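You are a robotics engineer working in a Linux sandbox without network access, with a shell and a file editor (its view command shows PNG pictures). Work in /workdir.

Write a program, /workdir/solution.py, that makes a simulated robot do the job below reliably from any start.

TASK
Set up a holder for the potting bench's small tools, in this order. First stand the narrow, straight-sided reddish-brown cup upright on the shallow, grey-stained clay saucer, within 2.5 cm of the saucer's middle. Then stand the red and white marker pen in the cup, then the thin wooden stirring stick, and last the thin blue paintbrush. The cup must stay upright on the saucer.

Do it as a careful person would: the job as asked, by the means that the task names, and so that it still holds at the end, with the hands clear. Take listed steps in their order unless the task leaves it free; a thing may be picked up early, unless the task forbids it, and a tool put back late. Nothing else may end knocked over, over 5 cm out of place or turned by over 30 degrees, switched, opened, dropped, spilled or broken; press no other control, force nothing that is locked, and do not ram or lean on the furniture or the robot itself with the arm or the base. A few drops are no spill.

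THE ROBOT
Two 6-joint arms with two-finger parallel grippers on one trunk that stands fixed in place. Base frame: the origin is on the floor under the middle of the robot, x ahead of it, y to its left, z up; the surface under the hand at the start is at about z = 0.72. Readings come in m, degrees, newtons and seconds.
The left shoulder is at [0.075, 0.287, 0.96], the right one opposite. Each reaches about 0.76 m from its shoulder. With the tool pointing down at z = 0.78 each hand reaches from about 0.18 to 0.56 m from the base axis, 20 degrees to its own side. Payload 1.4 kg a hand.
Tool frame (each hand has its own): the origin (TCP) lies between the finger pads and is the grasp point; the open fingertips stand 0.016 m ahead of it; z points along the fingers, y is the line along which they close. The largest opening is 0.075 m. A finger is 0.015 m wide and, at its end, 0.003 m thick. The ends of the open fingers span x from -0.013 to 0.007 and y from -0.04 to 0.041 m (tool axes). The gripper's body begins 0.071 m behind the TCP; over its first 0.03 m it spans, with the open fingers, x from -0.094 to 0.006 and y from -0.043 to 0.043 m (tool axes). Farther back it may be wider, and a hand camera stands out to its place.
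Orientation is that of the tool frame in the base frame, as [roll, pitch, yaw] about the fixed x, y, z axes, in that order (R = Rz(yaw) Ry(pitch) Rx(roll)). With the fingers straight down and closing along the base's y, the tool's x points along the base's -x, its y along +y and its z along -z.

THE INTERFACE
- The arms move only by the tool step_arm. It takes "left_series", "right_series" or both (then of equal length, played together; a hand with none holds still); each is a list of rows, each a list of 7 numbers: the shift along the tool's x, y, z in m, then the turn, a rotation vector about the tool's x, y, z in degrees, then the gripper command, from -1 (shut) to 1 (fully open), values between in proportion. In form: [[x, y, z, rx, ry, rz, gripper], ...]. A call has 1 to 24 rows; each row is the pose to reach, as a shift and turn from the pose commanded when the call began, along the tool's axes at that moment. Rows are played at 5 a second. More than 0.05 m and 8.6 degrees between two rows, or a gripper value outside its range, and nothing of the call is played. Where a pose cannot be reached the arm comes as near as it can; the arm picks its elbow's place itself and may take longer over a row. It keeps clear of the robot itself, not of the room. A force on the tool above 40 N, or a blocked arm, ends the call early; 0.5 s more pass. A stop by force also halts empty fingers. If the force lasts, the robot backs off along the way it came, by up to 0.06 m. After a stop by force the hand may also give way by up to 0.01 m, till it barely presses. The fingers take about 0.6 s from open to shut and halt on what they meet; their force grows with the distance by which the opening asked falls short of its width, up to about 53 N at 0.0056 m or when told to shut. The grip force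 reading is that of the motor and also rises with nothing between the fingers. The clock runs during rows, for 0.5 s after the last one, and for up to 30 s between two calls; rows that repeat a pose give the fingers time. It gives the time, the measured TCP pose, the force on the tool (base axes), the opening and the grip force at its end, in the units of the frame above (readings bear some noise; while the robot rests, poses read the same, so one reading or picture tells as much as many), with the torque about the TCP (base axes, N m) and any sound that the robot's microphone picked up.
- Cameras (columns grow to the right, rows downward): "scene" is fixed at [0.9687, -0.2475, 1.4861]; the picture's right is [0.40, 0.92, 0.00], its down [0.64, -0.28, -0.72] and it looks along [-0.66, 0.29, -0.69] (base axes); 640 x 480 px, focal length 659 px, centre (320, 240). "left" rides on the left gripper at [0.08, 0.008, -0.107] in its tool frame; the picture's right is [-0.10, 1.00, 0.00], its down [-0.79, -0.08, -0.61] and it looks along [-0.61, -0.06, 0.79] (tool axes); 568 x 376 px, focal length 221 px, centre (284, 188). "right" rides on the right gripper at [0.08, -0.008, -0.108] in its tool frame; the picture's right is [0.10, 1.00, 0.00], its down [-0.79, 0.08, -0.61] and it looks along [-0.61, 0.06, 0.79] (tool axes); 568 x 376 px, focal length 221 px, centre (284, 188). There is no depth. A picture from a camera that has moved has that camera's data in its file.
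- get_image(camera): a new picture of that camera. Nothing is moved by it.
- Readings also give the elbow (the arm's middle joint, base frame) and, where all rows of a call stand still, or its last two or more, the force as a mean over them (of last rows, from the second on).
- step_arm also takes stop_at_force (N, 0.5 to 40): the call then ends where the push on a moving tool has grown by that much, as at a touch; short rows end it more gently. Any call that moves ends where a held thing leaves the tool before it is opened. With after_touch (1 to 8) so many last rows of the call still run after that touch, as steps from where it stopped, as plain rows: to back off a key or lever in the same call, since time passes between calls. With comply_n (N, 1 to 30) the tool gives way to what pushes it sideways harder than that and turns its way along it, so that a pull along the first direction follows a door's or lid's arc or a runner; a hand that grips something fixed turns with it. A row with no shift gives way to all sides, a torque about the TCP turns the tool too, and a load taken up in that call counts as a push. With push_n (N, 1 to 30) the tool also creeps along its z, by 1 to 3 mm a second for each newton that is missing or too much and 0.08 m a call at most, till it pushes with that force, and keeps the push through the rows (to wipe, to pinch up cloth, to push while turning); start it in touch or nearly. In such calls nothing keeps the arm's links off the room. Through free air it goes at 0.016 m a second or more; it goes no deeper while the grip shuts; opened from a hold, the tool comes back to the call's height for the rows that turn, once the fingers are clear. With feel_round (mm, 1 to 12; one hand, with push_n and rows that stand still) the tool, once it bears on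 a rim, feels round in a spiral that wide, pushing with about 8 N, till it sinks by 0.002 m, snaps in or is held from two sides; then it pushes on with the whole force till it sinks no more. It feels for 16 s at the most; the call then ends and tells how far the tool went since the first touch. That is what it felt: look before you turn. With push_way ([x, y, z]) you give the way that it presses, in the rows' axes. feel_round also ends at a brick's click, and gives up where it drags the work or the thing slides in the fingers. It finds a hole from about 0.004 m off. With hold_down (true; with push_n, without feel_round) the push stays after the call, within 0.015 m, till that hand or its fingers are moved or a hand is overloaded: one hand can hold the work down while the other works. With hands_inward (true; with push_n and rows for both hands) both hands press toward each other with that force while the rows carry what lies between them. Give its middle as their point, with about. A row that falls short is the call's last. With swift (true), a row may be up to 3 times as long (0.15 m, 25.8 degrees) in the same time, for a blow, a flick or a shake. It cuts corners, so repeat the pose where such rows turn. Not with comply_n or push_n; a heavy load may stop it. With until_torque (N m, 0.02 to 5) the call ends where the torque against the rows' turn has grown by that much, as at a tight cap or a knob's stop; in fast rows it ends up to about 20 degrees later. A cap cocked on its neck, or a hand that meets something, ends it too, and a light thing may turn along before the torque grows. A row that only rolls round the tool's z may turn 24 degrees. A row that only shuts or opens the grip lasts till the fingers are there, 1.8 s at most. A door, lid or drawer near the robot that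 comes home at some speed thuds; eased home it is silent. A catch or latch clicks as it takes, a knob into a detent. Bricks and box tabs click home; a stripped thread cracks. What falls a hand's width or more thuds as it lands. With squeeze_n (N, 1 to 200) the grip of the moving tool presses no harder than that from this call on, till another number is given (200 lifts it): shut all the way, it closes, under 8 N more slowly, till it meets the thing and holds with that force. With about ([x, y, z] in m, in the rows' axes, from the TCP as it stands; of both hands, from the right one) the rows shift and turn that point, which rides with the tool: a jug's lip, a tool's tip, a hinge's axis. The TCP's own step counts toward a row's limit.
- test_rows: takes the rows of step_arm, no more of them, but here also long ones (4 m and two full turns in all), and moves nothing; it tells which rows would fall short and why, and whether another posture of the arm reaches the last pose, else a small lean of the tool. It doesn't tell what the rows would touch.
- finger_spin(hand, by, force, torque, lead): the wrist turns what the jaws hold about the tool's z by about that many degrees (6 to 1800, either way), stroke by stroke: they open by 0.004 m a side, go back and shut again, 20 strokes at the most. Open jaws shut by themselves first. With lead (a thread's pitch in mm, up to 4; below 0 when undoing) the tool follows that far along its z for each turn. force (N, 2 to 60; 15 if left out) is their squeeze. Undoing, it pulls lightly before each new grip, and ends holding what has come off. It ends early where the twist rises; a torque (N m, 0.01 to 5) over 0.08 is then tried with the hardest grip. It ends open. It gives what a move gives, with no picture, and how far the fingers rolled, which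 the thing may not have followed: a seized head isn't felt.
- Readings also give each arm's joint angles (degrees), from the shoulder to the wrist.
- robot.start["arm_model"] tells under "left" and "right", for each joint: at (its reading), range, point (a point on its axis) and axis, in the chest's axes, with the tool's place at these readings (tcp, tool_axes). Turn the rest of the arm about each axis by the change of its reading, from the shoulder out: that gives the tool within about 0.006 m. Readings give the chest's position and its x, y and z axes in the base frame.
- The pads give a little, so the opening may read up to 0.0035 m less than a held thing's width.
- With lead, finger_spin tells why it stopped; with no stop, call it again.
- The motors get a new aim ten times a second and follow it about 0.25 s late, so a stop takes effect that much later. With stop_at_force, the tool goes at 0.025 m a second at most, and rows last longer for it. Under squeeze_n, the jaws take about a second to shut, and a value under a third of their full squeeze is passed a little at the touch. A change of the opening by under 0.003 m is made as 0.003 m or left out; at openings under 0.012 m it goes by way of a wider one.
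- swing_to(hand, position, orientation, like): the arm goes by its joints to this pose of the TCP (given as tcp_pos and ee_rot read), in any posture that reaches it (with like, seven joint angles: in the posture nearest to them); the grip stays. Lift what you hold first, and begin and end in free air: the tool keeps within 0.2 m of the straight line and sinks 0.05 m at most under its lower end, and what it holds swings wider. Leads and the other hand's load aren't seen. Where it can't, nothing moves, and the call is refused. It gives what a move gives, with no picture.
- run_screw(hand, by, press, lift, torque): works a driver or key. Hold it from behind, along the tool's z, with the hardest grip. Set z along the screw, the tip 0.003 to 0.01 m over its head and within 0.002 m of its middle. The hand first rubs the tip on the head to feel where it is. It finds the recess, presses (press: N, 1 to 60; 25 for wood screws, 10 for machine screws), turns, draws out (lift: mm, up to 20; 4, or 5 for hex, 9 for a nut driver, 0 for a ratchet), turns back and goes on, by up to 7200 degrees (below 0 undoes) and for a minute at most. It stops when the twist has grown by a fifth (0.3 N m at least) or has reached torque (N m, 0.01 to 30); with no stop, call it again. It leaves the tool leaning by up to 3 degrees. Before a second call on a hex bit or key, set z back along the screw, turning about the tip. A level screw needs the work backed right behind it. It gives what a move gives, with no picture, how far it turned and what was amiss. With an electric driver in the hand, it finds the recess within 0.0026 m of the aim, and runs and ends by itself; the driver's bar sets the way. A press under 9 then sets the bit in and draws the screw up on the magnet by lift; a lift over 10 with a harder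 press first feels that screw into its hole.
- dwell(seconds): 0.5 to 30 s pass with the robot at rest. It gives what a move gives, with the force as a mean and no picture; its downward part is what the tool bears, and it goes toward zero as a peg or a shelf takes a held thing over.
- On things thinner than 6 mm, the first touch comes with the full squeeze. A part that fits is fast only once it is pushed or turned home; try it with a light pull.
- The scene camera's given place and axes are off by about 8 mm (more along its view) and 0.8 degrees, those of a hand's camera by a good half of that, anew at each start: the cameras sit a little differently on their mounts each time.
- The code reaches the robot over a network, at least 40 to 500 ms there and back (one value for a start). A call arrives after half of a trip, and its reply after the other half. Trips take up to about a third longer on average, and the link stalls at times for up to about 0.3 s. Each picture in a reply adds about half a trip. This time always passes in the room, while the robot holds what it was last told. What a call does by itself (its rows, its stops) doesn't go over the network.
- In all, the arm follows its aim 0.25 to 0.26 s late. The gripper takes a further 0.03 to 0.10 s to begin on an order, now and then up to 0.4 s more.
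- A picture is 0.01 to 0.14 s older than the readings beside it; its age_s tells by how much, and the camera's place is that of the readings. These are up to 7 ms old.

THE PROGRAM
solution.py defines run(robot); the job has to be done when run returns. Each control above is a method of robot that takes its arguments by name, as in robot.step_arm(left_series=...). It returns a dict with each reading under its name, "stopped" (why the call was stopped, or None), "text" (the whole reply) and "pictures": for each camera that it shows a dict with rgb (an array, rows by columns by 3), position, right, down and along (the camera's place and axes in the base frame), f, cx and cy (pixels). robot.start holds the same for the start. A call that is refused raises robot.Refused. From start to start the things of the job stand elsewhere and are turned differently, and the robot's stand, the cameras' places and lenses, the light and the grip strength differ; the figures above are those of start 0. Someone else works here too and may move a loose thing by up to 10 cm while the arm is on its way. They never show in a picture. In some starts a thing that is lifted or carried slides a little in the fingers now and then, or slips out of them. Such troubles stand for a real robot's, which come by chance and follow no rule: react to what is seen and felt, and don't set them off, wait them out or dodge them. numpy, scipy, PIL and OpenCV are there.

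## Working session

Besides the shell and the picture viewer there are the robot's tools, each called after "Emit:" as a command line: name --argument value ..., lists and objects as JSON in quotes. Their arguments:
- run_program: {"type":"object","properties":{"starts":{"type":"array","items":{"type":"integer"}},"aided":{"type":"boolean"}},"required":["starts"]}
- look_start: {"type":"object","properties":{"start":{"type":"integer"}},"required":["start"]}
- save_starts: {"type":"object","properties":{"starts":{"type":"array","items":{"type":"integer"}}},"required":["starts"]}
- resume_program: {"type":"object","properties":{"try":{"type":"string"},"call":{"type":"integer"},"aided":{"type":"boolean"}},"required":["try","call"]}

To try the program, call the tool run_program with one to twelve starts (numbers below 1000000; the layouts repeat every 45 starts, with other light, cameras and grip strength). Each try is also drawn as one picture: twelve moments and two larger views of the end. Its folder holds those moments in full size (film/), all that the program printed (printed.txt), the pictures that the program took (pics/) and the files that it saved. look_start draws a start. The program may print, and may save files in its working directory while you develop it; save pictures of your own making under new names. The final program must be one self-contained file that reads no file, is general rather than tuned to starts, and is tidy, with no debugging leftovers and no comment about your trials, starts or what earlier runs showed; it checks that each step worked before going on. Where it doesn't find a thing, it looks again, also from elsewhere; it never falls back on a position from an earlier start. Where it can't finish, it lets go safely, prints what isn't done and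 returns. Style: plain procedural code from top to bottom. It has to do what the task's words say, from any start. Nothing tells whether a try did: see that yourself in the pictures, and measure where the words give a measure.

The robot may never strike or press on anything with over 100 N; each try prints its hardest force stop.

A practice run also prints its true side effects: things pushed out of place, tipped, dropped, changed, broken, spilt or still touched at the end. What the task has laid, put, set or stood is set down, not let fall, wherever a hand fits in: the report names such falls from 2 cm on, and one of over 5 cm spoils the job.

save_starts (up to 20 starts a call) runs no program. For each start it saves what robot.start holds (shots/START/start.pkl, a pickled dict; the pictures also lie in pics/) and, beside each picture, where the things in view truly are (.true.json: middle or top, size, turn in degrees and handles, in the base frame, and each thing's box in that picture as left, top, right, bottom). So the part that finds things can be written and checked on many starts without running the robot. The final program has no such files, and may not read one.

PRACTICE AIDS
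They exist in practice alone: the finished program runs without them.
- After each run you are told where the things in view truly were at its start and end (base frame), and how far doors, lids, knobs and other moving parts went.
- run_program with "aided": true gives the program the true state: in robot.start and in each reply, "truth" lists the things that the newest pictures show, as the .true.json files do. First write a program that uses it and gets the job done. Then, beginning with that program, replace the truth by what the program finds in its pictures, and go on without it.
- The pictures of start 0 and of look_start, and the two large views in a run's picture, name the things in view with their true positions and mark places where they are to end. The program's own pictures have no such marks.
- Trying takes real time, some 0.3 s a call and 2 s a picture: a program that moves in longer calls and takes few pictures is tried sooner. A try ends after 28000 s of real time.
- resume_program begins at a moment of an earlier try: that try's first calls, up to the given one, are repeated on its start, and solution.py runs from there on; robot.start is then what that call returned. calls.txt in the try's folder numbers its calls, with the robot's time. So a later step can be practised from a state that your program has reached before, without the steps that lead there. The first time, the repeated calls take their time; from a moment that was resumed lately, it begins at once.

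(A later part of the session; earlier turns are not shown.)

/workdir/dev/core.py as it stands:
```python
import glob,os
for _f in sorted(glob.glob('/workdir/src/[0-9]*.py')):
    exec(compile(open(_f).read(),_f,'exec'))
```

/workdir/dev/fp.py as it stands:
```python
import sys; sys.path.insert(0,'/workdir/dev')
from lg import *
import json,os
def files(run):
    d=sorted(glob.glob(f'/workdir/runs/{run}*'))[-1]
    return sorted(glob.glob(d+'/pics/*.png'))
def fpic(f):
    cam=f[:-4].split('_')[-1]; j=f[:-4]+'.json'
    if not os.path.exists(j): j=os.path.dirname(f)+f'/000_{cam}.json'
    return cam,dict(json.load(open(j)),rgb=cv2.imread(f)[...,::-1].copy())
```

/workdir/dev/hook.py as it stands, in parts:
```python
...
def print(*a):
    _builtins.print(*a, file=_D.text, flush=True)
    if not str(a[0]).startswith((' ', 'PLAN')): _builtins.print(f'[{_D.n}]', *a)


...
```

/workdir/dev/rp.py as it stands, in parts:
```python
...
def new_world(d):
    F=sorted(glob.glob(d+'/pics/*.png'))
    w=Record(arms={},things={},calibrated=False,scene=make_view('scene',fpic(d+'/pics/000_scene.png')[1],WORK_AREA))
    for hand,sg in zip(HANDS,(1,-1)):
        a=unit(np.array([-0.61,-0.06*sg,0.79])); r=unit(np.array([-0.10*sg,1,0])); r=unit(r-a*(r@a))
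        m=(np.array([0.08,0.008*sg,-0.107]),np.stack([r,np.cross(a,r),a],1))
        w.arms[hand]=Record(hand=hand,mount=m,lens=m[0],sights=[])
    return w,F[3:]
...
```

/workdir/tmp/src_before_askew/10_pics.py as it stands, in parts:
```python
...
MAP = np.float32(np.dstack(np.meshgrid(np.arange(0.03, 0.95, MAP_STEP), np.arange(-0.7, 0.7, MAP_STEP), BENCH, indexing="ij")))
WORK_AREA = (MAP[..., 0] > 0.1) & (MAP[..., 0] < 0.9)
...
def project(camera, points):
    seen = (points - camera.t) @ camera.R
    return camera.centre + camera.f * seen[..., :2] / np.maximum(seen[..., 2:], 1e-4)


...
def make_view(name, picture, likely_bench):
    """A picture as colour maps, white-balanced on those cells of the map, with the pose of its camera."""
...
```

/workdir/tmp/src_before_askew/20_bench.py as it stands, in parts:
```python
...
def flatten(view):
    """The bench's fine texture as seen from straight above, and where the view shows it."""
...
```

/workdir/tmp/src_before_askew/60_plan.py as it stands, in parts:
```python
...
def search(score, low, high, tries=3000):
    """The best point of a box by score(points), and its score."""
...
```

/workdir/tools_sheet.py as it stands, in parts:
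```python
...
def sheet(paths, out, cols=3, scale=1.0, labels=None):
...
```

Emit:
run_program --starts '[630,631,632,633,634,635,636,637]'

```text
start 630: the program ran to its end; ended at 510 s after 189 calls; force stops 0; side effects: none; picture: runs/022_start630/film.png
truly, at the start (base frame, m): stick cup middle [0.54, -0.199, 0.76], turned -60.0 degrees; clay saucer middle [0.546, 0.054, 0.73], turned 152.0 degrees; marker pen middle [0.396, -0.107, 0.729], turned -98.0 degrees; stirring stick middle [0.579, 0.17, 0.724], turned -135.0 degrees; art brush middle [0.264, -0.019, 0.725], turned 25.0 degrees; mixing beaker middle [0.318, -0.601, 0.775], turned -135.0 degrees; index card middle [0.233, -0.438, 0.721], turned -128.0 degrees; sponge middle [0.12, -0.544, 0.736]; ink pad middle [0.368, -0.353, 0.728], turned -135.0 degrees; dial middle [0.513, -0.322, 0.768], turned to 0.0 degrees (shut 0.0, open 355.0); rubber stamp middle [0.421, -0.23, 0.759], turned -144.0 degrees; desk fan vanes middle [0.634, -0.527, 0.985], turned to 0.0 degrees (shut 0.0, open 180.0); kitchen timer middle [0.513, -0.322, 0.737], turned -135.0 degrees; desk fan middle [0.613, -0.563, 0.919], turned 149.0 degrees
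truly, at the end (base frame, m): stick cup middle [0.543, 0.054, 0.765], turned 35.0 degrees; clay saucer middle [0.546, 0.054, 0.73], turned 152.0 degrees; marker pen middle [0.557, 0.049, 0.797], turned 117.0 degrees; stirring stick middle [0.547, 0.078, 0.813], turned 147.0 degrees; art brush middle [0.566, 0.078, 0.827], turned 40.0 degrees; index card middle [0.233, -0.438, 0.721], turned -128.0 degrees; ink pad middle [0.368, -0.353, 0.728], turned -135.0 degrees; rubber stamp middle [0.421, -0.23, 0.759], turned -144.0 degrees; sponge middle [0.12, -0.544, 0.736]; dial middle [0.513, -0.322, 0.768], turned to 0.0 degrees (shut 0.0, open 355.0); mixing beaker middle [0.318, -0.601, 0.775], turned -135.0 degrees; kitchen timer middle [0.513, -0.322, 0.737], turned -135.0 degrees
truly, parts that move: dial turns from 0 (shut) to 355 (open) degrees: 0 at the start, 0 to 0 on the way, 0 at the end; desk fan vanes turns from 0 (shut) to 180 (open) degrees: 0 at the start, 0 to 0 on the way, 0 at the end; bench scale tare button slides from 0 (shut) to 2 (open) mm: -0 at the start, -0 to -0 on the way, -0 at the end; desk fan speed dial turns from 0 (shut) to 120 (open) degrees: 0 at the start, 0 to 0 on the way, 0 at the end; printer print key slides from 0 (shut) to 4 (open) mm: -0 at the start, -0 to -0 on the way, -0 at the end; printer power key slides from 0 (shut) to 4 (open) mm: -0 at the start, -0 to -0 on the way, -0 at the end; thermostat dial turns from 0 (shut) to 180 (open) degrees: 0 at the start, 0 to 0 on the way, 0 at the end
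The cup stands on the saucer with the three tools in it.

start 631: the program ran to its end; ended at 586 s after 209 calls; force stops 0; side effects: none; picture: runs/022_start631/film.png
truly, at the start (base frame, m): stick cup middle [0.599, 0.204, 0.76], turned -147.0 degrees; clay saucer middle [0.418, -0.076, 0.73], turned -48.0 degrees; marker pen middle [0.604, -0.129, 0.729], turned 173.0 degrees; stirring stick middle [0.325, 0.084, 0.724], turned -45.0 degrees; art brush middle [0.552, -0.285, 0.725], turned 111.0 degrees; plant mister trigger middle [0.334, 0.588, 0.9], turned to -0.0 degrees (shut 0.0, open 20.0); plant mister middle [0.361, 0.573, 0.832], turned -30.0 degrees; sown seed pan middle [0.233, 0.488, 0.74], turned -42.0 degrees; bench scale middle [0.403, 0.375, 0.729], turned -45.0 degrees; bench scale tare button middle [0.381, 0.275, 0.739], slid to -0.0 (shut 0.0, open 0.002); plant pot middle [0.318, 0.7, 0.755], turned -47.0 degrees; plant pot middle [0.255, 0.764, 0.753], turned -39.0 degrees; thermostat dial middle [0.611, 0.459, 0.743], turned to 0.0 degrees (shut 0.0, open 180.0); hopper gate handle middle [0.418, 0.842, 0.859], slid to -0.0 (shut 0.0, open 0.04); propagator lid middle [0.633, 0.65, 0.859], turned to -0.0 degrees (shut 0.0, open 105.0); plant pot middle [0.191, 0.827, 0.754], turned -47.0 degrees
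truly, at the end (base frame, m): stick cup middle [0.416, -0.078, 0.765], turned 171.0 degrees; clay saucer middle [0.418, -0.076, 0.73], turned -48.0 degrees; marker pen middle [0.424, -0.086, 0.794], turned -28.0 degrees; stirring stick middle [0.44, -0.078, 0.811], turned -159.0 degrees; art brush middle [0.419, -0.083, 0.84], turned 46.0 degrees; bench scale tare button middle [0.381, 0.275, 0.739], slid to -0.0 (shut 0.0, open 0.002); sown seed pan middle [0.233, 0.488, 0.74], turned -42.0 degrees; plant mister trigger middle [0.334, 0.588, 0.9], turned to -0.0 degrees (shut 0.0, open 20.0); bench scale middle [0.403, 0.375, 0.729], turned -45.0 degrees; plant mister middle [0.361, 0.573, 0.832], turned -30.0 degrees
truly, parts that move: plant mister trigger turns from 0 (shut) to 20 (open) degrees: -0 at the start, -0 to -0 on the way, -0 at the end; bench scale tare button slides from 0 (shut) to 2 (open) mm: -0 at the start, -0 to -0 on the way, -0 at the end; thermostat dial turns from 0 (shut) to 180 (open) degrees: 0 at the start, 0 to 0 on the way, 0 at the end; hopper gate handle slides from 0 (shut) to 40 (open) mm: -0 at the start, -0 to -0 on the way, -0 at the end; propagator lid turns from 0 (shut) to 105 (open) degrees: -0 at the start, -0 to -0 on the way, -0 at the end; dial turns from 0 (shut) to 355 (open) degrees: 0 at the start, 0 to 0 on the way, 0 at the end; printer power key slides from 0 (shut) to 4 (open) mm: -0 at the start, -0 to -0 on the way, -0 at the end; propagator vent slides from 0 (shut) to 45 (open) mm: 0 at the start, 0 to 0 on the way, 0 at the end
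The cup stands on the saucer with the three tools in it.

start 632: the program ran to its end; ended at 488 s after 190 calls; force stops 0; side effects: none; picture: runs/022_start632/film.png
truly, at the start (base frame, m): stick cup middle [0.537, -0.17, 0.76], turned -27.0 degrees; clay saucer middle [0.601, -0.013, 0.73], turned -74.0 degrees; marker pen middle [0.375, -0.19, 0.729], turned 134.0 degrees; stirring stick middle [0.615, 0.135, 0.724], turned -135.0 degrees; art brush middle [0.336, 0.019, 0.725], turned -112.0 degrees; index card middle [0.269, -0.474, 0.721], turned -128.0 degrees; sponge middle [0.156, -0.58, 0.736]; mixing beaker middle [0.354, -0.636, 0.775], turned -135.0 degrees; ink pad middle [0.403, -0.389, 0.728], turned -135.0 degrees; rubber stamp middle [0.456, -0.265, 0.759], turned -144.0 degrees; dial middle [0.548, -0.357, 0.768], turned to 0.0 degrees (shut 0.0, open 355.0); desk fan vanes middle [0.669, -0.562, 0.985], turned to 0.0 degrees (shut 0.0, open 180.0); kitchen timer middle [0.548, -0.357, 0.737], turned -135.0 degrees
truly, at the end (base frame, m): stick cup middle [0.602, -0.011, 0.765], turned 9.0 degrees; clay saucer middle [0.601, -0.013, 0.73], turned -73.0 degrees; marker pen middle [0.616, -0.016, 0.796], turned -31.0 degrees; stirring stick middle [0.597, 0.012, 0.81], turned 157.0 degrees; art brush middle [0.589, 0.02, 0.83], turned 89.0 degrees; index card middle [0.269, -0.474, 0.721], turned -128.0 degrees; ink pad middle [0.403, -0.389, 0.728], turned -135.0 degrees; rubber stamp middle [0.456, -0.265, 0.759], turned -144.0 degrees; sponge middle [0.156, -0.58, 0.736]; dial middle [0.548, -0.357, 0.768], turned to 0.0 degrees (shut 0.0, open 355.0); mixing beaker middle [0.354, -0.636, 0.775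], turned -135.0 degrees; kitchen timer middle [0.548, -0.357, 0.737], turned -135.0 degrees
truly, parts that move: dial turns from 0 (shut) to 355 (open) degrees: 0 at the start, 0 to 0 on the way, 0 at the end; desk fan vanes turns from 0 (shut) to 180 (open) degrees: 0 at the start, 0 to 0 on the way, 0 at the end; desk fan speed dial turns from 0 (shut) to 120 (open) degrees: 0 at the start, 0 to 0 on the way, 0 at the end; bench scale tare button slides from 0 (shut) to 2 (open) mm: -0 at the start, -0 to -0 on the way, -0 at the end; thermostat dial turns from 0 (shut) to 180 (open) degrees: 0 at the start, 0 to 0 on the way, 0 at the end
The cup stands on the saucer with the three tools in it.

start 633: the program ran to its end; ended at 563 s after 211 calls; force stops 0; side effects: none; picture: runs/022_start633/film.png
truly, at the start (base frame, m): stick cup middle [0.622, 0.003, 0.76], turned -8.0 degrees; clay saucer middle [0.535, 0.178, 0.73], turned -44.0 degrees; marker pen middle [0.426, -0.056, 0.729], turned -15.0 degrees; stirring stick middle [0.615, 0.206, 0.724], turned -135.0 degrees; art brush middle [0.367, 0.186, 0.725], turned 55.0 degrees; mixing beaker middle [0.354, -0.566, 0.775], turned -135.0 degrees; index card middle [0.269, -0.403, 0.721], turned -128.0 degrees; sponge middle [0.156, -0.509, 0.736]; ink pad middle [0.403, -0.318, 0.728], turned -135.0 degrees; dial middle [0.548, -0.286, 0.768], turned to 0.0 degrees (shut 0.0, open 355.0); rubber stamp middle [0.456, -0.194, 0.759], turned -144.0 degrees; desk fan vanes middle [0.67, -0.492, 0.985], turned to 0.0 degrees (shut 0.0, open 180.0); kitchen timer middle [0.548, -0.286, 0.737], turned -135.0 degrees; desk fan middle [0.648, -0.527, 0.919], turned 149.0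 degrees
truly, at the end (base frame, m): stick cup middle [0.54, 0.174, 0.765], turned 31.0 degrees; clay saucer middle [0.535, 0.178, 0.73], turned -44.0 degrees; marker pen middle [0.531, 0.186, 0.797], turned -42.0 degrees; stirring stick middle [0.562, 0.164, 0.81], turned -87.0 degrees; art brush middle [0.517, 0.149, 0.827], turned -129.0 degrees; index card middle [0.269, -0.403, 0.721], turned -128.0 degrees; ink pad middle [0.403, -0.318, 0.728], turned -135.0 degrees; sponge middle [0.156, -0.509, 0.736]; rubber stamp middle [0.456, -0.194, 0.759], turned -144.0 degrees; mixing beaker middle [0.354, -0.566, 0.775], turned -135.0 degrees; dial middle [0.548, -0.286, 0.768], turned to 0.0 degrees (shut 0.0, open 355.0); kitchen timer middle [0.548, -0.286, 0.737], turned -135.0 degrees
truly, parts that move: dial turns from 0 (shut) to 355 (open) degrees: 0 at the start, 0 to 0 on the way, 0 at the end; desk fan vanes turns from 0 (shut) to 180 (open) degrees: 0 at the start, 0 to 0 on the way, 0 at the end; bench scale tare button slides from 0 (shut) to 2 (open) mm: -0 at the start, -0 to -0 on the way, -0 at the end; desk fan speed dial turns from 0 (shut) to 120 (open) degrees: 0 at the start, 0 to 0 on the way, 0 at the end; thermostat dial turns from 0 (shut) to 180 (open) degrees: 0 at the start, 0 to 0 on the way, 0 at the end
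The cup stands on the saucer with the three tools in it.

start 634: the program ran to its end; ended at 492 s after 193 calls; force stops 0; side effects: none; picture: runs/022_start634/film.png
truly, at the start (base frame, m): stick cup middle [0.674, -0.11, 0.76], turned -109.0 degrees; clay saucer middle [0.53, 0.058, 0.73], turned 65.0 degrees; marker pen middle [0.359, -0.072, 0.729], turned 147.0 degrees; stirring stick middle [0.579, 0.17, 0.724], turned -135.0 degrees; art brush middle [0.307, 0.095, 0.725], turned 65.0 degrees; rubber stamp middle [0.421, -0.23, 0.759], turned -144.0 degrees; ink pad middle [0.368, -0.353, 0.728], turned -135.0 degrees; dial middle [0.513, -0.322, 0.768], turned to 0.0 degrees (shut 0.0, open 355.0); kitchen timer middle [0.513, -0.322, 0.737], turned -135.0 degrees; index card middle [0.233, -0.438, 0.721], turned -128.0 degrees
truly, at the end (base frame, m): stick cup middle [0.527, 0.06, 0.765], turned -89.0 degrees; clay saucer middle [0.53, 0.058, 0.73], turned 65.0 degrees; marker pen middle [0.539, 0.053, 0.797], turned 129.0 degrees; stirring stick middle [0.525, 0.037, 0.81], turned 32.0 degrees; art brush middle [0.541, 0.089, 0.832], turned 39.0 degrees; index card middle [0.233, -0.438, 0.721], turned -128.0 degrees; ink pad middle [0.368, -0.353, 0.728], turned -135.0 degrees; rubber stamp middle [0.421, -0.23, 0.759], turned -144.0 degrees; dial middle [0.513, -0.322, 0.768], turned to 0.0 degrees (shut 0.0, open 355.0); mixing beaker middle [0.318, -0.601, 0.775], turned -135.0 degrees; kitchen timer middle [0.513, -0.322, 0.737], turned -135.0 degrees
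truly, parts that move: dial turns from 0 (shut) to 355 (open) degrees: 0 at the start, 0 to 0 on the way, 0 at the end; bench scale tare button slides from 0 (shut) to 2 (open) mm: -0 at the start, -0 to -0 on the way, -0 at the end; desk fan vanes turns from 0 (shut) to 180 (open) degrees: 0 at the start, 0 to 0 on the way, 0 at the end; desk fan speed dial turns from 0 (shut) to 120 (open) degrees: 0 at the start, 0 to 0 on the way, 0 at the end; printer print key slides from 0 (shut) to 4 (open) mm: -0 at the start, -0 to -0 on the way, -0 at the end; propagator vent slides from 0 (shut) to 45 (open) mm: 0 at the start, 0 to 0 on the way, 0 at the end; thermostat dial turns from 0 (shut) to 180 (open) degrees: 0 at the start, 0 to 0 on the way, 0 at the end; printer power key slides from 0 (shut) to 4 (open) mm: -0 at the start, -0 to -0 on the way, -0 at the end
The cup stands on the saucer with the three tools in it.

start 635: the program ran to its end; ended at 501 s after 187 calls; force stops 0; side effects: none; picture: runs/022_start635/film.png
truly, at the start (base frame, m): stick cup middle [0.644, 0.006, 0.76], turned -151.0 degrees; clay saucer middle [0.443, 0.056, 0.73], turned 61.0 degrees; marker pen middle [0.363, -0.209, 0.729], turned -90.0 degrees; stirring stick middle [0.39, 0.23, 0.724], turned -90.0 degrees; art brush middle [0.271, -0.055, 0.725], turned -101.0 degrees; rubber stamp middle [0.56, -0.165, 0.759], turned -99.0 degrees; ink pad middle [0.61, -0.29, 0.728], turned -90.0 degrees; dial middle [0.69, -0.165, 0.768], turned to 0.0 degrees (shut 0.0, open 355.0)
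truly, at the end (base frame, m): stick cup middle [0.443, 0.056, 0.765], turned -152.0 degrees; clay saucer middle [0.443, 0.056, 0.73], turned 61.0 degrees; marker pen middle [0.455, 0.061, 0.796], turned -178.0 degrees; stirring stick middle [0.465, 0.047, 0.811], turned -97.0 degrees; art brush middle [0.464, 0.041, 0.832], turned -21.0 degrees
truly, parts that move: dial turns from 0 (shut) to 355 (open) degrees: 0 at the start, 0 to 0 on the way, 0 at the end; bench scale tare button slides from 0 (shut) to 2 (open) mm: -0 at the start, -0 to -0 on the way, -0 at the end; desk fan vanes turns from 0 (shut) to 180 (open) degrees: 0 at the start, 0 to 0 on the way, 0 at the end; desk fan speed dial turns from 0 (shut) to 120 (open) degrees: 0 at the start, 0 to 0 on the way, 0 at the end; thermostat dial turns from 0 (shut) to 180 (open) degrees: 0 at the start, 0 to 0 on the way, 0 at the end; printer print key slides from 0 (shut) to 4 (open) mm: -0 at the start, -0 to -0 on the way, -0 at the end; printer power key slides from 0 (shut) to 4 (open) mm: -0 at the start, -0 to -0 on the way, -0 at the end
The cup stands on the saucer with the three tools in it.

start 636: the program ran to its end; ended at 508 s after 189 calls; force stops 0; side effects: none; picture: runs/022_start636/film.png
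truly, at the start (base frame, m): stick cup middle [0.506, -0.206, 0.76], turned -106.0 degrees; clay saucer middle [0.489, 0.079, 0.73], turned 48.0 degrees; marker pen middle [0.401, -0.071, 0.729], turned 137.0 degrees; stirring stick middle [0.544, 0.135, 0.724], turned -135.0 degrees; art brush middle [0.226, -0.092, 0.725], turned -52.0 degrees; mixing beaker middle [0.283, -0.636, 0.775], turned -135.0 degrees; index card middle [0.198, -0.474, 0.721], turned -128.0 degrees; ink pad middle [0.332, -0.389, 0.728], turned -135.0 degrees; sponge middle [0.085, -0.58, 0.736]; dial middle [0.477, -0.357, 0.768], turned to 0.0 degrees (shut 0.0, open 355.0); rubber stamp middle [0.385, -0.265, 0.759], turned -144.0 degrees; kitchen timer middle [0.477, -0.357, 0.737], turned -135.0 degrees; desk fan middle [0.577, -0.598, 0.919], turned 149.0 degrees; desk fan speed dial middle [0.614, -0.538, 0.767], turned to 0.0 degrees (shut 0.0, open 120.0)
truly, at the end (base frame, m): stick cup middle [0.488, 0.077, 0.765], turned -55.0 degrees; clay saucer middle [0.489, 0.079, 0.73], turned 48.0 degrees; marker pen middle [0.478, 0.066, 0.795], turned -111.0 degrees; stirring stick middle [0.498, 0.099, 0.81], turned 126.0 degrees; art brush middle [0.459, 0.062, 0.831], turned -132.0 degrees; ink pad middle [0.332, -0.389, 0.728], turned -135.0 degrees; rubber stamp middle [0.385, -0.265, 0.759], turned -144.0 degrees; index card middle [0.198, -0.474, 0.721], turned -128.0 degrees; dial middle [0.477, -0.357, 0.768], turned to 0.0 degrees (shut 0.0, open 355.0); kitchen timer middle [0.477, -0.357, 0.737], turned -135.0 degrees; sponge middle [0.085, -0.58, 0.736]; mixing beaker middle [0.283, -0.636, 0.775], turned -135.0 degrees
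truly, parts that move: dial turns from 0 (shut) to 355 (open) degrees: 0 at the start, 0 to 0 on the way, 0 at the end; desk fan speed dial turns from 0 (shut) to 120 (open) degrees: 0 at the start, 0 to 0 on the way, 0 at the end; bench scale tare button slides from 0 (shut) to 2 (open) mm: -0 at the start, -0 to -0 on the way, -0 at the end; desk fan vanes turns from 0 (shut) to 180 (open) degrees: 0 at the start, 0 to 0 on the way, 0 at the end; printer print key slides from 0 (shut) to 4 (open) mm: -0 at the start, -0 to -0 on the way, -0 at the end; thermostat dial turns from 0 (shut) to 180 (open) degrees: 0 at the start, 0 to 0 on the way, 0 at the end; printer power key slides from 0 (shut) to 4 (open) mm: -0 at the start, -0 to -0 on the way, -0 at the end
The cup stands on the saucer with the three tools in it.

start 637: the program ran to its end; ended at 1171 s after 579 calls; force stops 0; side effects: none; picture: runs/022_start637/film.png
truly, at the start (base frame, m): stick cup middle [0.614, -0.282, 0.76], turned 179.0 degrees; clay saucer middle [0.524, -0.071, 0.73], turned 146.0 degrees; marker pen middle [0.305, -0.279, 0.729], turned -174.0 degrees; stirring stick middle [0.579, 0.099, 0.724], turned -135.0 degrees; art brush middle [0.392, 0.016, 0.725], turned 27.0 degrees; rubber stamp middle [0.421, -0.301, 0.759], turned -144.0 degrees; ink pad middle [0.368, -0.424, 0.728], turned -135.0 degrees; dial middle [0.513, -0.392, 0.768], turned to 0.0 degrees (shut 0.0, open 355.0); kitchen timer middle [0.513, -0.392, 0.737], turned -135.0 degrees; index card middle [0.233, -0.509, 0.721], turned -128.0 degrees
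truly, at the end (base frame, m): stick cup middle [0.614, -0.282, 0.76], turned 179.0 degrees; clay saucer middle [0.524, -0.071, 0.73], turned 146.0 degrees; marker pen middle [0.305, -0.279, 0.729], turned -174.0 degrees; stirring stick middle [0.579, 0.099, 0.724], turned -135.0 degrees; art brush middle [0.392, 0.016, 0.725], turned 27.0 degrees; ink pad middle [0.368, -0.424, 0.728], turned -135.0 degrees; rubber stamp middle [0.421, -0.301, 0.759], turned -144.0 degrees; index card middle [0.233, -0.509, 0.721], turned -128.0 degrees; dial middle [0.513, -0.392, 0.768], turned to 0.0 degrees (shut 0.0, open 355.0); sponge middle [0.12, -0.615, 0.736]; kitchen timer middle [0.513, -0.392, 0.737], turned -135.0 degrees
truly, parts that move: dial turns from 0 (shut) to 355 (open) degrees: 0 at the start, 0 to 0 on the way, 0 at the end; bench scale tare button slides from 0 (shut) to 2 (open) mm: -0 at the start, -0 to -0 on the way, -0 at the end; desk fan vanes turns from 0 (shut) to 180 (open) degrees: 0 at the start, 0 to 0 on the way, 0 at the end; desk fan speed dial turns from 0 (shut) to 120 (open) degrees: 0 at the start, 0 to 0 on the way, 0 at the end
Interrupted: the left camera cannot make out the bench.
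Interrupted: the left camera cannot make out the bench.
Interrupted: the left camera cannot make out the bench.
Interrupted: the left camera cannot make out the bench.
Interrupted: the left camera cannot make out the bench.
Interrupted: the left camera cannot make out the bench.
Interrupted: the left camera cannot make out the bench.
Interrupted: the left camera cannot make out the bench.
Interrupted: the left camera cannot make out the bench.
Interrupted: the left camera cannot make out the bench.
Interrupted: the left camera cannot make out the bench.
Interrupted: the left camera cannot make out the bench.
Interrupted: the left camera cannot make out the bench.
Interrupted: the left camera cannot make out the bench.
Interrupted: the left camera cannot make out the bench.
Interrupted: the left camera cannot make out the bench.
Interrupted: the left camera cannot make out the bench.
Interrupted: the left camera cannot make out the bench.
Interrupted: the left camera cannot make out the bench.
Interrupted: the left camera cannot make out the bench.
Not in place: cup, marker, stick, brush.
```

```bash
cd /workdir && mkdir -p keep && cp -r runs/022_start637 keep/ && cat dev/t_487.py; ls keep; cat > dev/t_637.py <<'EOF'
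import sys; sys.path.insert(0,'/workdir/dev')
from rp import *
d='keep/022_start637'
w,F=new_world(d)
ims=[cv2.imread(f) for f in F[:12]]
ims=[cv2.resize(i,(568,376)) for i in ims]
sheet(ims,'/workdir/tmp/s637.png',3,1,[os.path.basename(f) for f in F[:12]])
EOF
python3 dev/t_637.py
```

```text
import sys; sys.path.insert(0,'/workdir/dev')
from fp import *
F=files(sys.argv[1])
P=[(os.path.basename(f),)+fpic(f) for f in F[:17]]
scene=make_view('scene',[p for n,c,p in P if c=='scene'][1],WORK_AREA)
w=Record(map=flatten(scene))
print('seen cells',w.map.seen.sum())
# start poses
import re
start={c:p for n,c,p in P[:3]}
for n,c,p in P[3:]:
    if c=='scene': continue
    v=make_view(c,p,WORK_AREA&w.map.seen)
    part=flatten(v)
    s=f"{n} t{v.t} seen {part.seen.sum()} both {(part.seen&w.map.seen).sum()}"
    for half,reach,stride in ((18,36,16),(18,36,8),(14,60,8)):
        a,b=match_patches(w,v,half,reach,stride)
        ag=0;sh=''
        if len(a)>=4:
            H=cv2.findHomography(a[:,:2],b[:,:2],cv2.RANSAC,reach*0.0001+0.0012)[1]
            ag=H[:,0].sum(); sh=np.median((b-a)[H[:,0]>0],0)[:2]*1000 if ag else ''
        s+=f" | {len(a)} {ag} {sh}"
    print(s)
018_start567
022_start637
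```

View /workdir/tmp/s637.png

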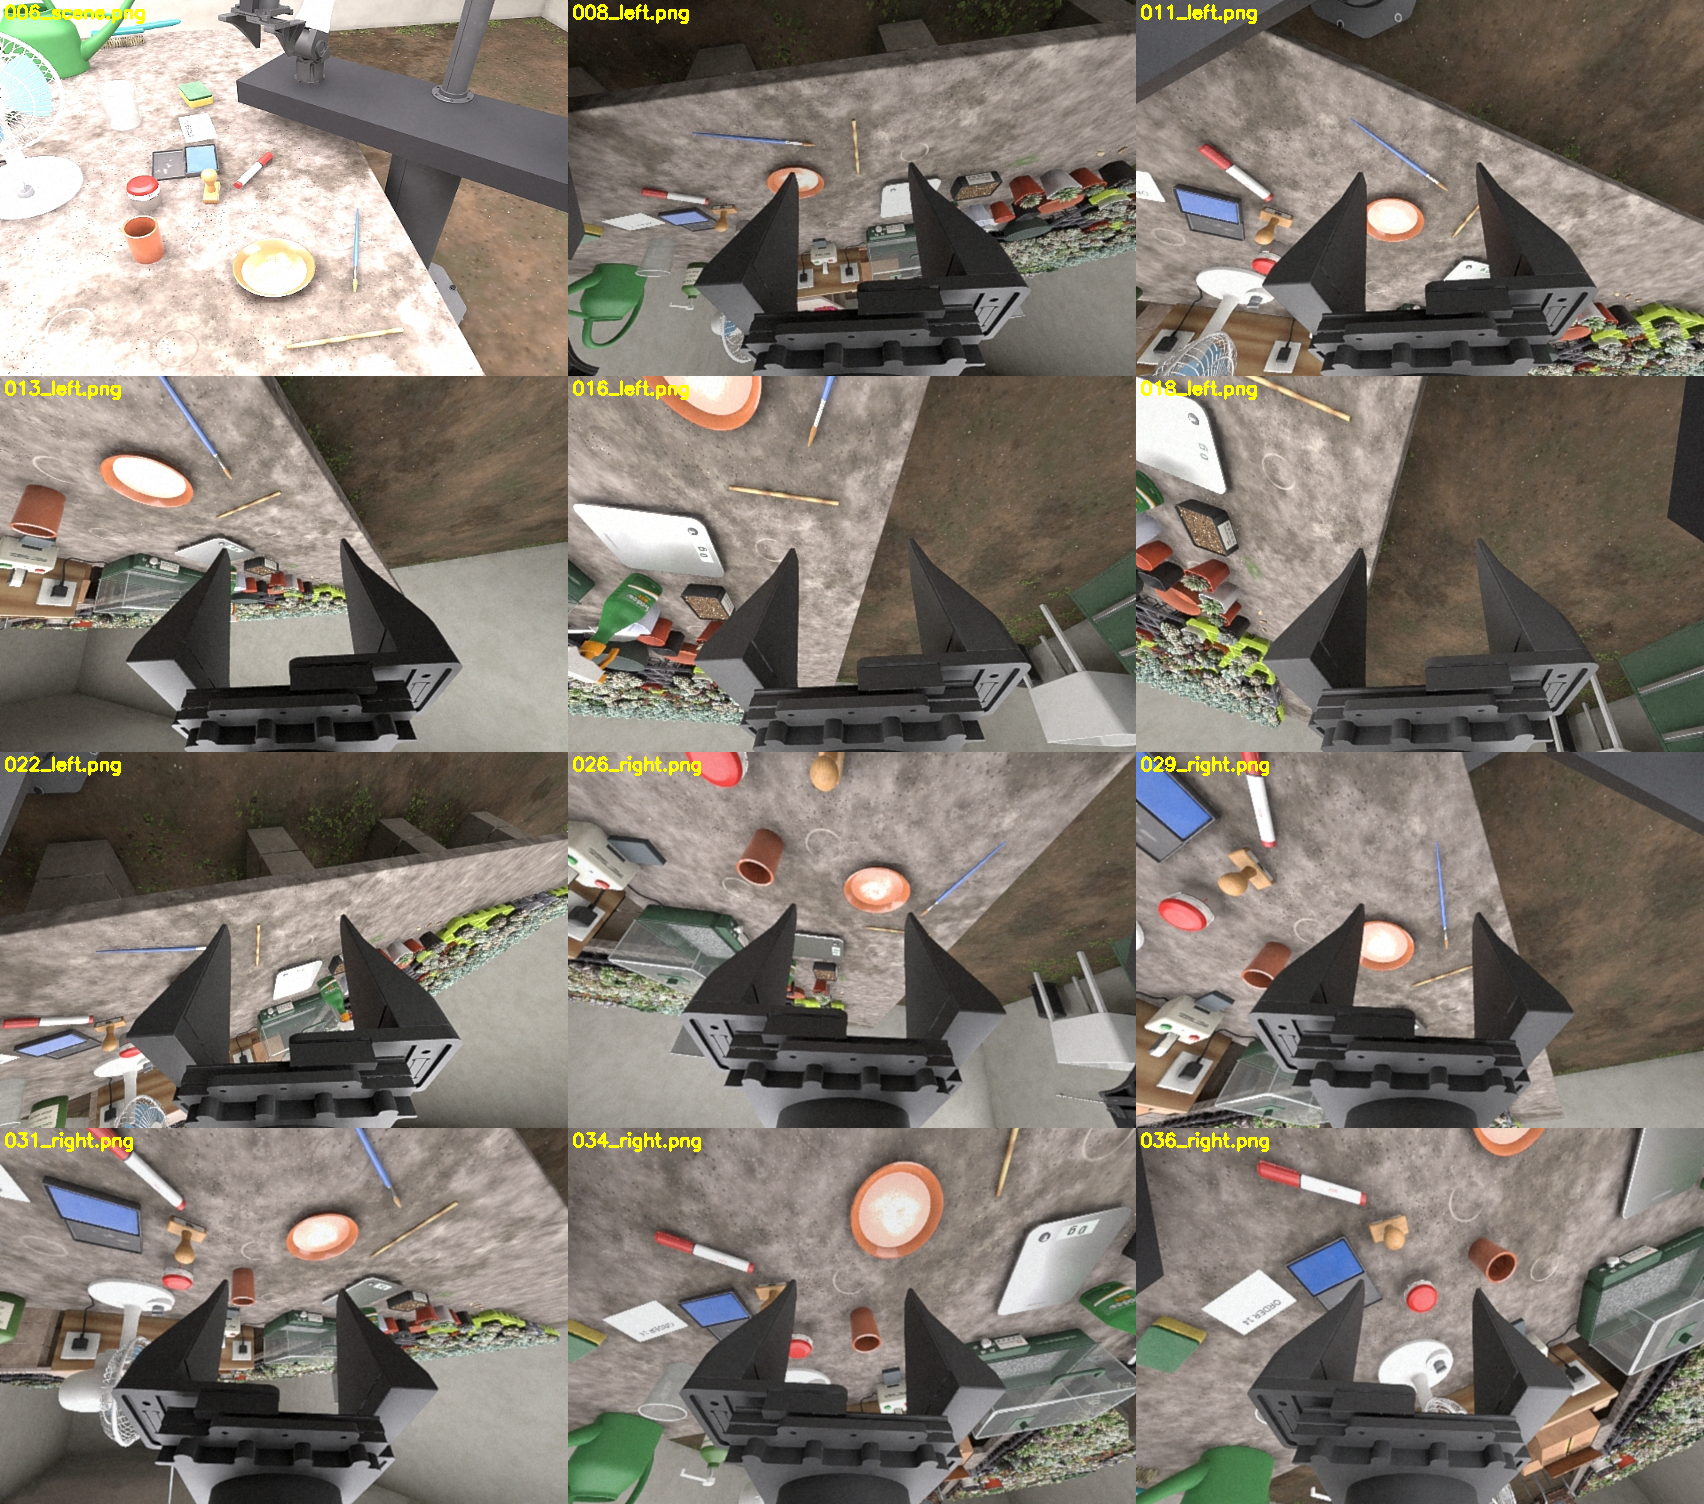

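```bash
cd /workdir && cat > dev/t_expo.py <<'EOF'
import sys; sys.path.insert(0,'/workdir/dev')
from fp import *
import re
rows={}
for f in glob.glob('/workdir/shots/*/pics/*scene.png')+glob.glob('/workdir/runs/*/pics/000_scene.png'):
    s=int(re.search(r'(?:shots/|_start)(\d+)',f).group(1))
    if s in rows: continue
    c,p=fpic(f); v=make_view('scene',p,WORK_AREA)
    pts=MAP[(MAP[...,0]>0.42)&(MAP[...,0]<0.62)&(np.abs(MAP[...,1])<0.15)]
    px=project(v,pts).round().astype(int); ok=(px[:,0]>=0)&(px[:,0]<640)&(px[:,1]>=0)&(px[:,1]<480)
    g=p['rgb'][px[ok,1],px[ok,0]].astype(float)
    rows[s]=(np.median(g.mean(1)),(g.mean(1)>232).mean(),flatten(v).seen.sum()/1000,np.median(g,0))
o=sorted(rows,key=lambda s:rows[s][0])
print(len(o),np.percentile([rows[s][0] for s in o],[0,5,25,50,75,95,100]))
for s in o[:6]+o[-14:]: print(s,'med %.0f clip %.2f seen %.0f'%rows[s][:3],rows[s][3])
print('least seen',[(s,round(rows[s][2])) for s in sorted(rows,key=lambda s:rows[s][2])[:10]])
EOF
python3 dev/t_expo.py; ls shots | sort -n | tr '\n' ' ' | head -c 1500
```

```text
106 [ 68.67 126.42 140.33 149.17 159.   174.   218.33]
37 med 69 clip 0.00 seen 137 [77. 68. 60.]
22 med 123 clip 0.00 seen 154 [133. 118. 108.]
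548 med 124 clip 0.01 seen 246 [139. 119. 107.]
14 med 125 clip 0.02 seen 160 [133. 122. 110.]
50 med 125 clip 0.00 seen 225 [133. 121. 116.]
59 med 126 clip 0.02 seen 188 [139. 123. 112.]
555 med 164 clip 0.08 seen 226 [173. 159. 156.]
48 med 165 clip 0.01 seen 208 [180. 160. 152.]
10 med 165 clip 0.06 seen 133 [186. 161. 139.]
16 med 167 clip 0.06 seen 200 [181. 161. 153.]
45 med 168 clip 0.07 seen 236 [184. 162. 154.]
56 med 173 clip 0.07 seen 146 [192. 166. 147.]
49 med 173 clip 0.06 seen 139 [186. 166. 156.]
600 med 173 clip 0.09 seen 198 [189. 166. 154.]
0 med 174 clip 0.05 seen 124 [193. 166. 154.]
563 med 182 clip 0.08 seen 149 [196. 175. 167.]
2 med 183 clip 0.06 seen 163 [192. 175. 176.]
632 med 186 clip 0.07 seen 172 [196. 180. 173.]
614 med 187 clip 0.08 seen 163 [211. 182. 164.]
637 med 218 clip 0.34 seen 59 [246. 221. 196.]
least seen [(637, 59), (0, 124), (6, 128), (11, 130), (607, 132), (3, 132), (10, 133), (37, 137), (27, 138), (49, 139)]
0 1 2 3 4 5 6 7 8 9 10 11 12 13 14 15 16 17 18 19 20 21 22 23 24 25 26 27 28 29 30 31 32 33 34 35 36 37 38 39 40 41 42 43 44 45 46 47 48 49 50 51 52 53 54 55 56 57 58 59 
```

View /workdir/keep/022_start637/pics/006_scene.png

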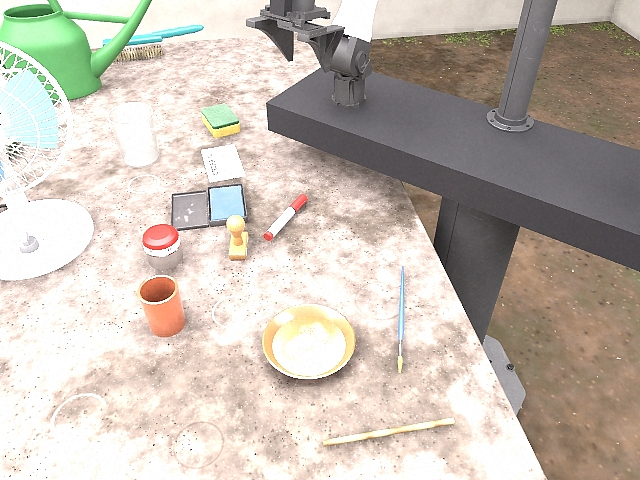

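Emit:
save_starts --starts '[997,1042,1087,1132,1177,1222,1267,1312,992,1037,1082,1127,1172,1217,1019,1064,1109,1154,1199,1244]'

```text
shots/997: start.pkl, pics/000_scene.true.json, pics/000_right.true.json, pics/000_left.true.json
shots/1042: start.pkl, pics/000_scene.true.json, pics/000_right.true.json, pics/000_left.true.json
shots/1087: start.pkl, pics/000_scene.true.json, pics/000_right.true.json, pics/000_left.true.json
shots/1132: start.pkl, pics/000_scene.true.json, pics/000_right.true.json, pics/000_left.true.json
shots/1177: start.pkl, pics/000_scene.true.json, pics/000_right.true.json, pics/000_left.true.json
shots/1222: start.pkl, pics/000_scene.true.json, pics/000_right.true.json, pics/000_left.true.json
shots/1267: start.pkl, pics/000_scene.true.json, pics/000_right.true.json, pics/000_left.true.json
shots/1312: start.pkl, pics/000_scene.true.json, pics/000_right.true.json, pics/000_left.true.json
shots/992: start.pkl, pics/000_scene.true.json, pics/000_right.true.json, pics/000_left.true.json
shots/1037: start.pkl, pics/000_scene.true.json, pics/000_right.true.json, pics/000_left.true.json
shots/1082: start.pkl, pics/000_scene.true.json, pics/000_right.true.json, pics/000_left.true.json
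shots/1127: start.pkl, pics/000_scene.true.json, pics/000_right.true.json, pics/000_left.true.json
shots/1172: start.pkl, pics/000_scene.true.json, pics/000_right.true.json, pics/000_left.true.json
shots/1217: start.pkl, pics/000_scene.true.json, pics/000_right.true.json, pics/000_left.true.json
shots/1019: start.pkl, pics/000_scene.true.json, pics/000_right.true.json, pics/000_left.true.json
shots/1064: start.pkl, pics/000_scene.true.json, pics/000_right.true.json, pics/000_left.true.json
shots/1109: start.pkl, pics/000_scene.true.json, pics/000_right.true.json, pics/000_left.true.json
shots/1154: start.pkl, pics/000_scene.true.json, pics/000_right.true.json, pics/000_left.true.json
shots/1199: start.pkl, pics/000_scene.true.json, pics/000_right.true.json, pics/000_left.true.json
shots/1244: start.pkl, pics/000_scene.true.json, pics/000_right.true.json, pics/000_left.true.json
```

```bash
cd /workdir && python3 dev/t_expo.py | tail -16
```

```text
548 med 124 clip 0.01 seen 246 [139. 119. 107.]
16 med 167 clip 0.06 seen 200 [181. 161. 153.]
45 med 168 clip 0.07 seen 236 [184. 162. 154.]
1019 med 168 clip 0.05 seen 204 [185. 161. 154.]
1154 med 170 clip 0.06 seen 171 [186. 161. 154.]
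56 med 173 clip 0.07 seen 146 [192. 166. 147.]
49 med 173 clip 0.06 seen 139 [186. 166. 156.]
600 med 173 clip 0.09 seen 198 [189. 166. 154.]
0 med 174 clip 0.05 seen 124 [193. 166. 154.]
1199 med 175 clip 0.07 seen 233 [194. 169. 158.]
563 med 182 clip 0.08 seen 149 [196. 175. 167.]
2 med 183 clip 0.06 seen 163 [192. 175. 176.]
632 med 186 clip 0.07 seen 172 [196. 180. 173.]
614 med 187 clip 0.08 seen 163 [211. 182. 164.]
637 med 218 clip 0.34 seen 59 [246. 221. 196.]
least seen [(637, 59), (0, 124), (6, 128), (11, 130), (607, 132), (3, 132), (10, 133), (1064, 134), (37, 137), (27, 138)]
```

Emit:
save_starts --starts '[2000,2001,2002,2003,2004,2005,2006,2007,2008,2009,2010,2011,2012,2013,2014,2015,2016,2017,2018,2019]'

```text
shots/2000: start.pkl, pics/000_scene.true.json, pics/000_right.true.json, pics/000_left.true.json
shots/2001: start.pkl, pics/000_scene.true.json, pics/000_right.true.json, pics/000_left.true.json
shots/2002: start.pkl, pics/000_scene.true.json, pics/000_right.true.json, pics/000_left.true.json
shots/2003: start.pkl, pics/000_scene.true.json, pics/000_right.true.json, pics/000_left.true.json
shots/2004: start.pkl, pics/000_scene.true.json, pics/000_right.true.json, pics/000_left.true.json
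shots/2005: start.pkl, pics/000_scene.true.json, pics/000_right.true.json, pics/000_left.true.json
shots/2006: start.pkl, pics/000_scene.true.json, pics/000_right.true.json, pics/000_left.true.json
shots/2007: start.pkl, pics/000_scene.true.json, pics/000_right.true.json, pics/000_left.true.json
shots/2008: start.pkl, pics/000_scene.true.json, pics/000_right.true.json, pics/000_left.true.json
shots/2009: start.pkl, pics/000_scene.true.json, pics/000_right.true.json, pics/000_left.true.json
shots/2010: start.pkl, pics/000_scene.true.json, pics/000_right.true.json, pics/000_left.true.json
shots/2011: start.pkl, pics/000_scene.true.json, pics/000_right.true.json, pics/000_left.true.json
shots/2012: start.pkl, pics/000_scene.true.json, pics/000_right.true.json, pics/000_left.true.json
shots/2013: start.pkl, pics/000_scene.true.json, pics/000_right.true.json, pics/000_left.true.json
shots/2014: start.pkl, pics/000_scene.true.json, pics/000_right.true.json, pics/000_left.true.json
shots/2015: start.pkl, pics/000_scene.true.json, pics/000_right.true.json, pics/000_left.true.json
shots/2016: start.pkl, pics/000_scene.true.json, pics/000_right.true.json, pics/000_left.true.json
shots/2017: start.pkl, pics/000_scene.true.json, pics/000_right.true.json, pics/000_left.true.json
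shots/2018: start.pkl, pics/000_scene.true.json, pics/000_right.true.json, pics/000_left.true.json
shots/2019: start.pkl, pics/000_scene.true.json, pics/000_right.true.json, pics/000_left.true.json
```

Emit:
save_starts --starts '[2020,2021,2022,2023,2024,2025,2026,2027,2028,2029,2030,2031,2032,2033,2034,2035,2036,2037,2038,2039]'

```text
shots/2020: start.pkl, pics/000_scene.true.json, pics/000_right.true.json, pics/000_left.true.json
shots/2021: start.pkl, pics/000_scene.true.json, pics/000_right.true.json, pics/000_left.true.json
shots/2022: start.pkl, pics/000_scene.true.json, pics/000_right.true.json, pics/000_left.true.json
shots/2023: start.pkl, pics/000_scene.true.json, pics/000_right.true.json, pics/000_left.true.json
shots/2024: start.pkl, pics/000_scene.true.json, pics/000_right.true.json, pics/000_left.true.json
shots/2025: start.pkl, pics/000_scene.true.json, pics/000_right.true.json, pics/000_left.true.json
shots/2026: start.pkl, pics/000_scene.true.json, pics/000_right.true.json, pics/000_left.true.json
shots/2027: start.pkl, pics/000_scene.true.json, pics/000_right.true.json, pics/000_left.true.json
shots/2028: start.pkl, pics/000_scene.true.json, pics/000_right.true.json, pics/000_left.true.json
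shots/2029: start.pkl, pics/000_scene.true.json, pics/000_right.true.json, pics/000_left.true.json
shots/2030: start.pkl, pics/000_scene.true.json, pics/000_right.true.json, pics/000_left.true.json
shots/2031: start.pkl, pics/000_scene.true.json, pics/000_right.true.json, pics/000_left.true.json
shots/2032: start.pkl, pics/000_scene.true.json, pics/000_right.true.json, pics/000_left.true.json
shots/2033: start.pkl, pics/000_scene.true.json, pics/000_right.true.json, pics/000_left.true.json
shots/2034: start.pkl, pics/000_scene.true.json, pics/000_right.true.json, pics/000_left.true.json
shots/2035: start.pkl, pics/000_scene.true.json, pics/000_right.true.json, pics/000_left.true.json
shots/2036: start.pkl, pics/000_scene.true.json, pics/000_right.true.json, pics/000_left.true.json
shots/2037: start.pkl, pics/000_scene.true.json, pics/000_right.true.json, pics/000_left.true.json
shots/2038: start.pkl, pics/000_scene.true.json, pics/000_right.true.json, pics/000_left.true.json
shots/2039: start.pkl, pics/000_scene.true.json, pics/000_right.true.json, pics/000_left.true.json
```

Emit:
save_starts --starts '[2040,2041,2042,2043,2044,2045,2046,2047,2048,2049,2050,2051,2052,2053,2054,2055,2056,2057,2058,2059]'

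```text
shots/2040: start.pkl, pics/000_scene.true.json, pics/000_right.true.json, pics/000_left.true.json
shots/2041: start.pkl, pics/000_scene.true.json, pics/000_right.true.json, pics/000_left.true.json
shots/2042: start.pkl, pics/000_scene.true.json, pics/000_right.true.json, pics/000_left.true.json
shots/2043: start.pkl, pics/000_scene.true.json, pics/000_right.true.json, pics/000_left.true.json
shots/2044: start.pkl, pics/000_scene.true.json, pics/000_right.true.json, pics/000_left.true.json
shots/2045: start.pkl, pics/000_scene.true.json, pics/000_right.true.json, pics/000_left.true.json
shots/2046: start.pkl, pics/000_scene.true.json, pics/000_right.true.json, pics/000_left.true.json
shots/2047: start.pkl, pics/000_scene.true.json, pics/000_right.true.json, pics/000_left.true.json
shots/2048: start.pkl, pics/000_scene.true.json, pics/000_right.true.json, pics/000_left.true.json
shots/2049: start.pkl, pics/000_scene.true.json, pics/000_right.true.json, pics/000_left.true.json
shots/2050: start.pkl, pics/000_scene.true.json, pics/000_right.true.json, pics/000_left.true.json
shots/2051: start.pkl, pics/000_scene.true.json, pics/000_right.true.json, pics/000_left.true.json
shots/2052: start.pkl, pics/000_scene.true.json, pics/000_right.true.json, pics/000_left.true.json
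shots/2053: start.pkl, pics/000_scene.true.json, pics/000_right.true.json, pics/000_left.true.json
shots/2054: start.pkl, pics/000_scene.true.json, pics/000_right.true.json, pics/000_left.true.json
shots/2055: start.pkl, pics/000_scene.true.json, pics/000_right.true.json, pics/000_left.true.json
shots/2056: start.pkl, pics/000_scene.true.json, pics/000_right.true.json, pics/000_left.true.json
shots/2057: start.pkl, pics/000_scene.true.json, pics/000_right.true.json, pics/000_left.true.json
shots/2058: start.pkl, pics/000_scene.true.json, pics/000_right.true.json, pics/000_left.true.json
shots/2059: start.pkl, pics/000_scene.true.json, pics/000_right.true.json, pics/000_left.true.json
```

Emit:
save_starts --starts '[2060,2061,2062,2063,2064,2065,2066,2067,2068,2069,2070,2071,2072,2073,2074,2075,2076,2077,2078,2079]'

```text
shots/2060: start.pkl, pics/000_scene.true.json, pics/000_right.true.json, pics/000_left.true.json
shots/2061: start.pkl, pics/000_scene.true.json, pics/000_right.true.json, pics/000_left.true.json
shots/2062: start.pkl, pics/000_scene.true.json, pics/000_right.true.json, pics/000_left.true.json
shots/2063: start.pkl, pics/000_scene.true.json, pics/000_right.true.json, pics/000_left.true.json
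shots/2064: start.pkl, pics/000_scene.true.json, pics/000_right.true.json, pics/000_left.true.json
shots/2065: start.pkl, pics/000_scene.true.json, pics/000_right.true.json, pics/000_left.true.json
shots/2066: start.pkl, pics/000_scene.true.json, pics/000_right.true.json, pics/000_left.true.json
shots/2067: start.pkl, pics/000_scene.true.json, pics/000_right.true.json, pics/000_left.true.json
shots/2068: start.pkl, pics/000_scene.true.json, pics/000_right.true.json, pics/000_left.true.json
shots/2069: start.pkl, pics/000_scene.true.json, pics/000_right.true.json, pics/000_left.true.json
shots/2070: start.pkl, pics/000_scene.true.json, pics/000_right.true.json, pics/000_left.true.json
shots/2071: start.pkl, pics/000_scene.true.json, pics/000_right.true.json, pics/000_left.true.json
shots/2072: start.pkl, pics/000_scene.true.json, pics/000_right.true.json, pics/000_left.true.json
shots/2073: start.pkl, pics/000_scene.true.json, pics/000_right.true.json, pics/000_left.true.json
shots/2074: start.pkl, pics/000_scene.true.json, pics/000_right.true.json, pics/000_left.true.json
shots/2075: start.pkl, pics/000_scene.true.json, pics/000_right.true.json, pics/000_left.true.json
shots/2076: start.pkl, pics/000_scene.true.json, pics/000_right.true.json, pics/000_left.true.json
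shots/2077: start.pkl, pics/000_scene.true.json, pics/000_right.true.json, pics/000_left.true.json
shots/2078: start.pkl, pics/000_scene.true.json, pics/000_right.true.json, pics/000_left.true.json
shots/2079: start.pkl, pics/000_scene.true.json, pics/000_right.true.json, pics/000_left.true.json
```

Emit:
save_starts --starts '[2080,2081,2082,2083,2084,2085,2086,2087,2088,2089,2090,2091,2092,2093,2094,2095,2096,2097,2098,2099]'

```text
shots/2080: start.pkl, pics/000_scene.true.json, pics/000_right.true.json, pics/000_left.true.json
shots/2081: start.pkl, pics/000_scene.true.json, pics/000_right.true.json, pics/000_left.true.json
shots/2082: start.pkl, pics/000_scene.true.json, pics/000_right.true.json, pics/000_left.true.json
shots/2083: start.pkl, pics/000_scene.true.json, pics/000_right.true.json, pics/000_left.true.json
shots/2084: start.pkl, pics/000_scene.true.json, pics/000_right.true.json, pics/000_left.true.json
shots/2085: start.pkl, pics/000_scene.true.json, pics/000_right.true.json, pics/000_left.true.json
shots/2086: start.pkl, pics/000_scene.true.json, pics/000_right.true.json, pics/000_left.true.json
shots/2087: start.pkl, pics/000_scene.true.json, pics/000_right.true.json, pics/000_left.true.json
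shots/2088: start.pkl, pics/000_scene.true.json, pics/000_right.true.json, pics/000_left.true.json
shots/2089: start.pkl, pics/000_scene.true.json, pics/000_right.true.json, pics/000_left.true.json
shots/2090: start.pkl, pics/000_scene.true.json, pics/000_right.true.json, pics/000_left.true.json
shots/2091: start.pkl, pics/000_scene.true.json, pics/000_right.true.json, pics/000_left.true.json
shots/2092: start.pkl, pics/000_scene.true.json, pics/000_right.true.json, pics/000_left.true.json
shots/2093: start.pkl, pics/000_scene.true.json, pics/000_right.true.json, pics/000_left.true.json
shots/2094: start.pkl, pics/000_scene.true.json, pics/000_right.true.json, pics/000_left.true.json
shots/2095: start.pkl, pics/000_scene.true.json, pics/000_right.true.json, pics/000_left.true.json
shots/2096: start.pkl, pics/000_scene.true.json, pics/000_right.true.json, pics/000_left.true.json
shots/2097: start.pkl, pics/000_scene.true.json, pics/000_right.true.json, pics/000_left.true.json
shots/2098: start.pkl, pics/000_scene.true.json, pics/000_right.true.json, pics/000_left.true.json
shots/2099: start.pkl, pics/000_scene.true.json, pics/000_right.true.json, pics/000_left.true.json
```

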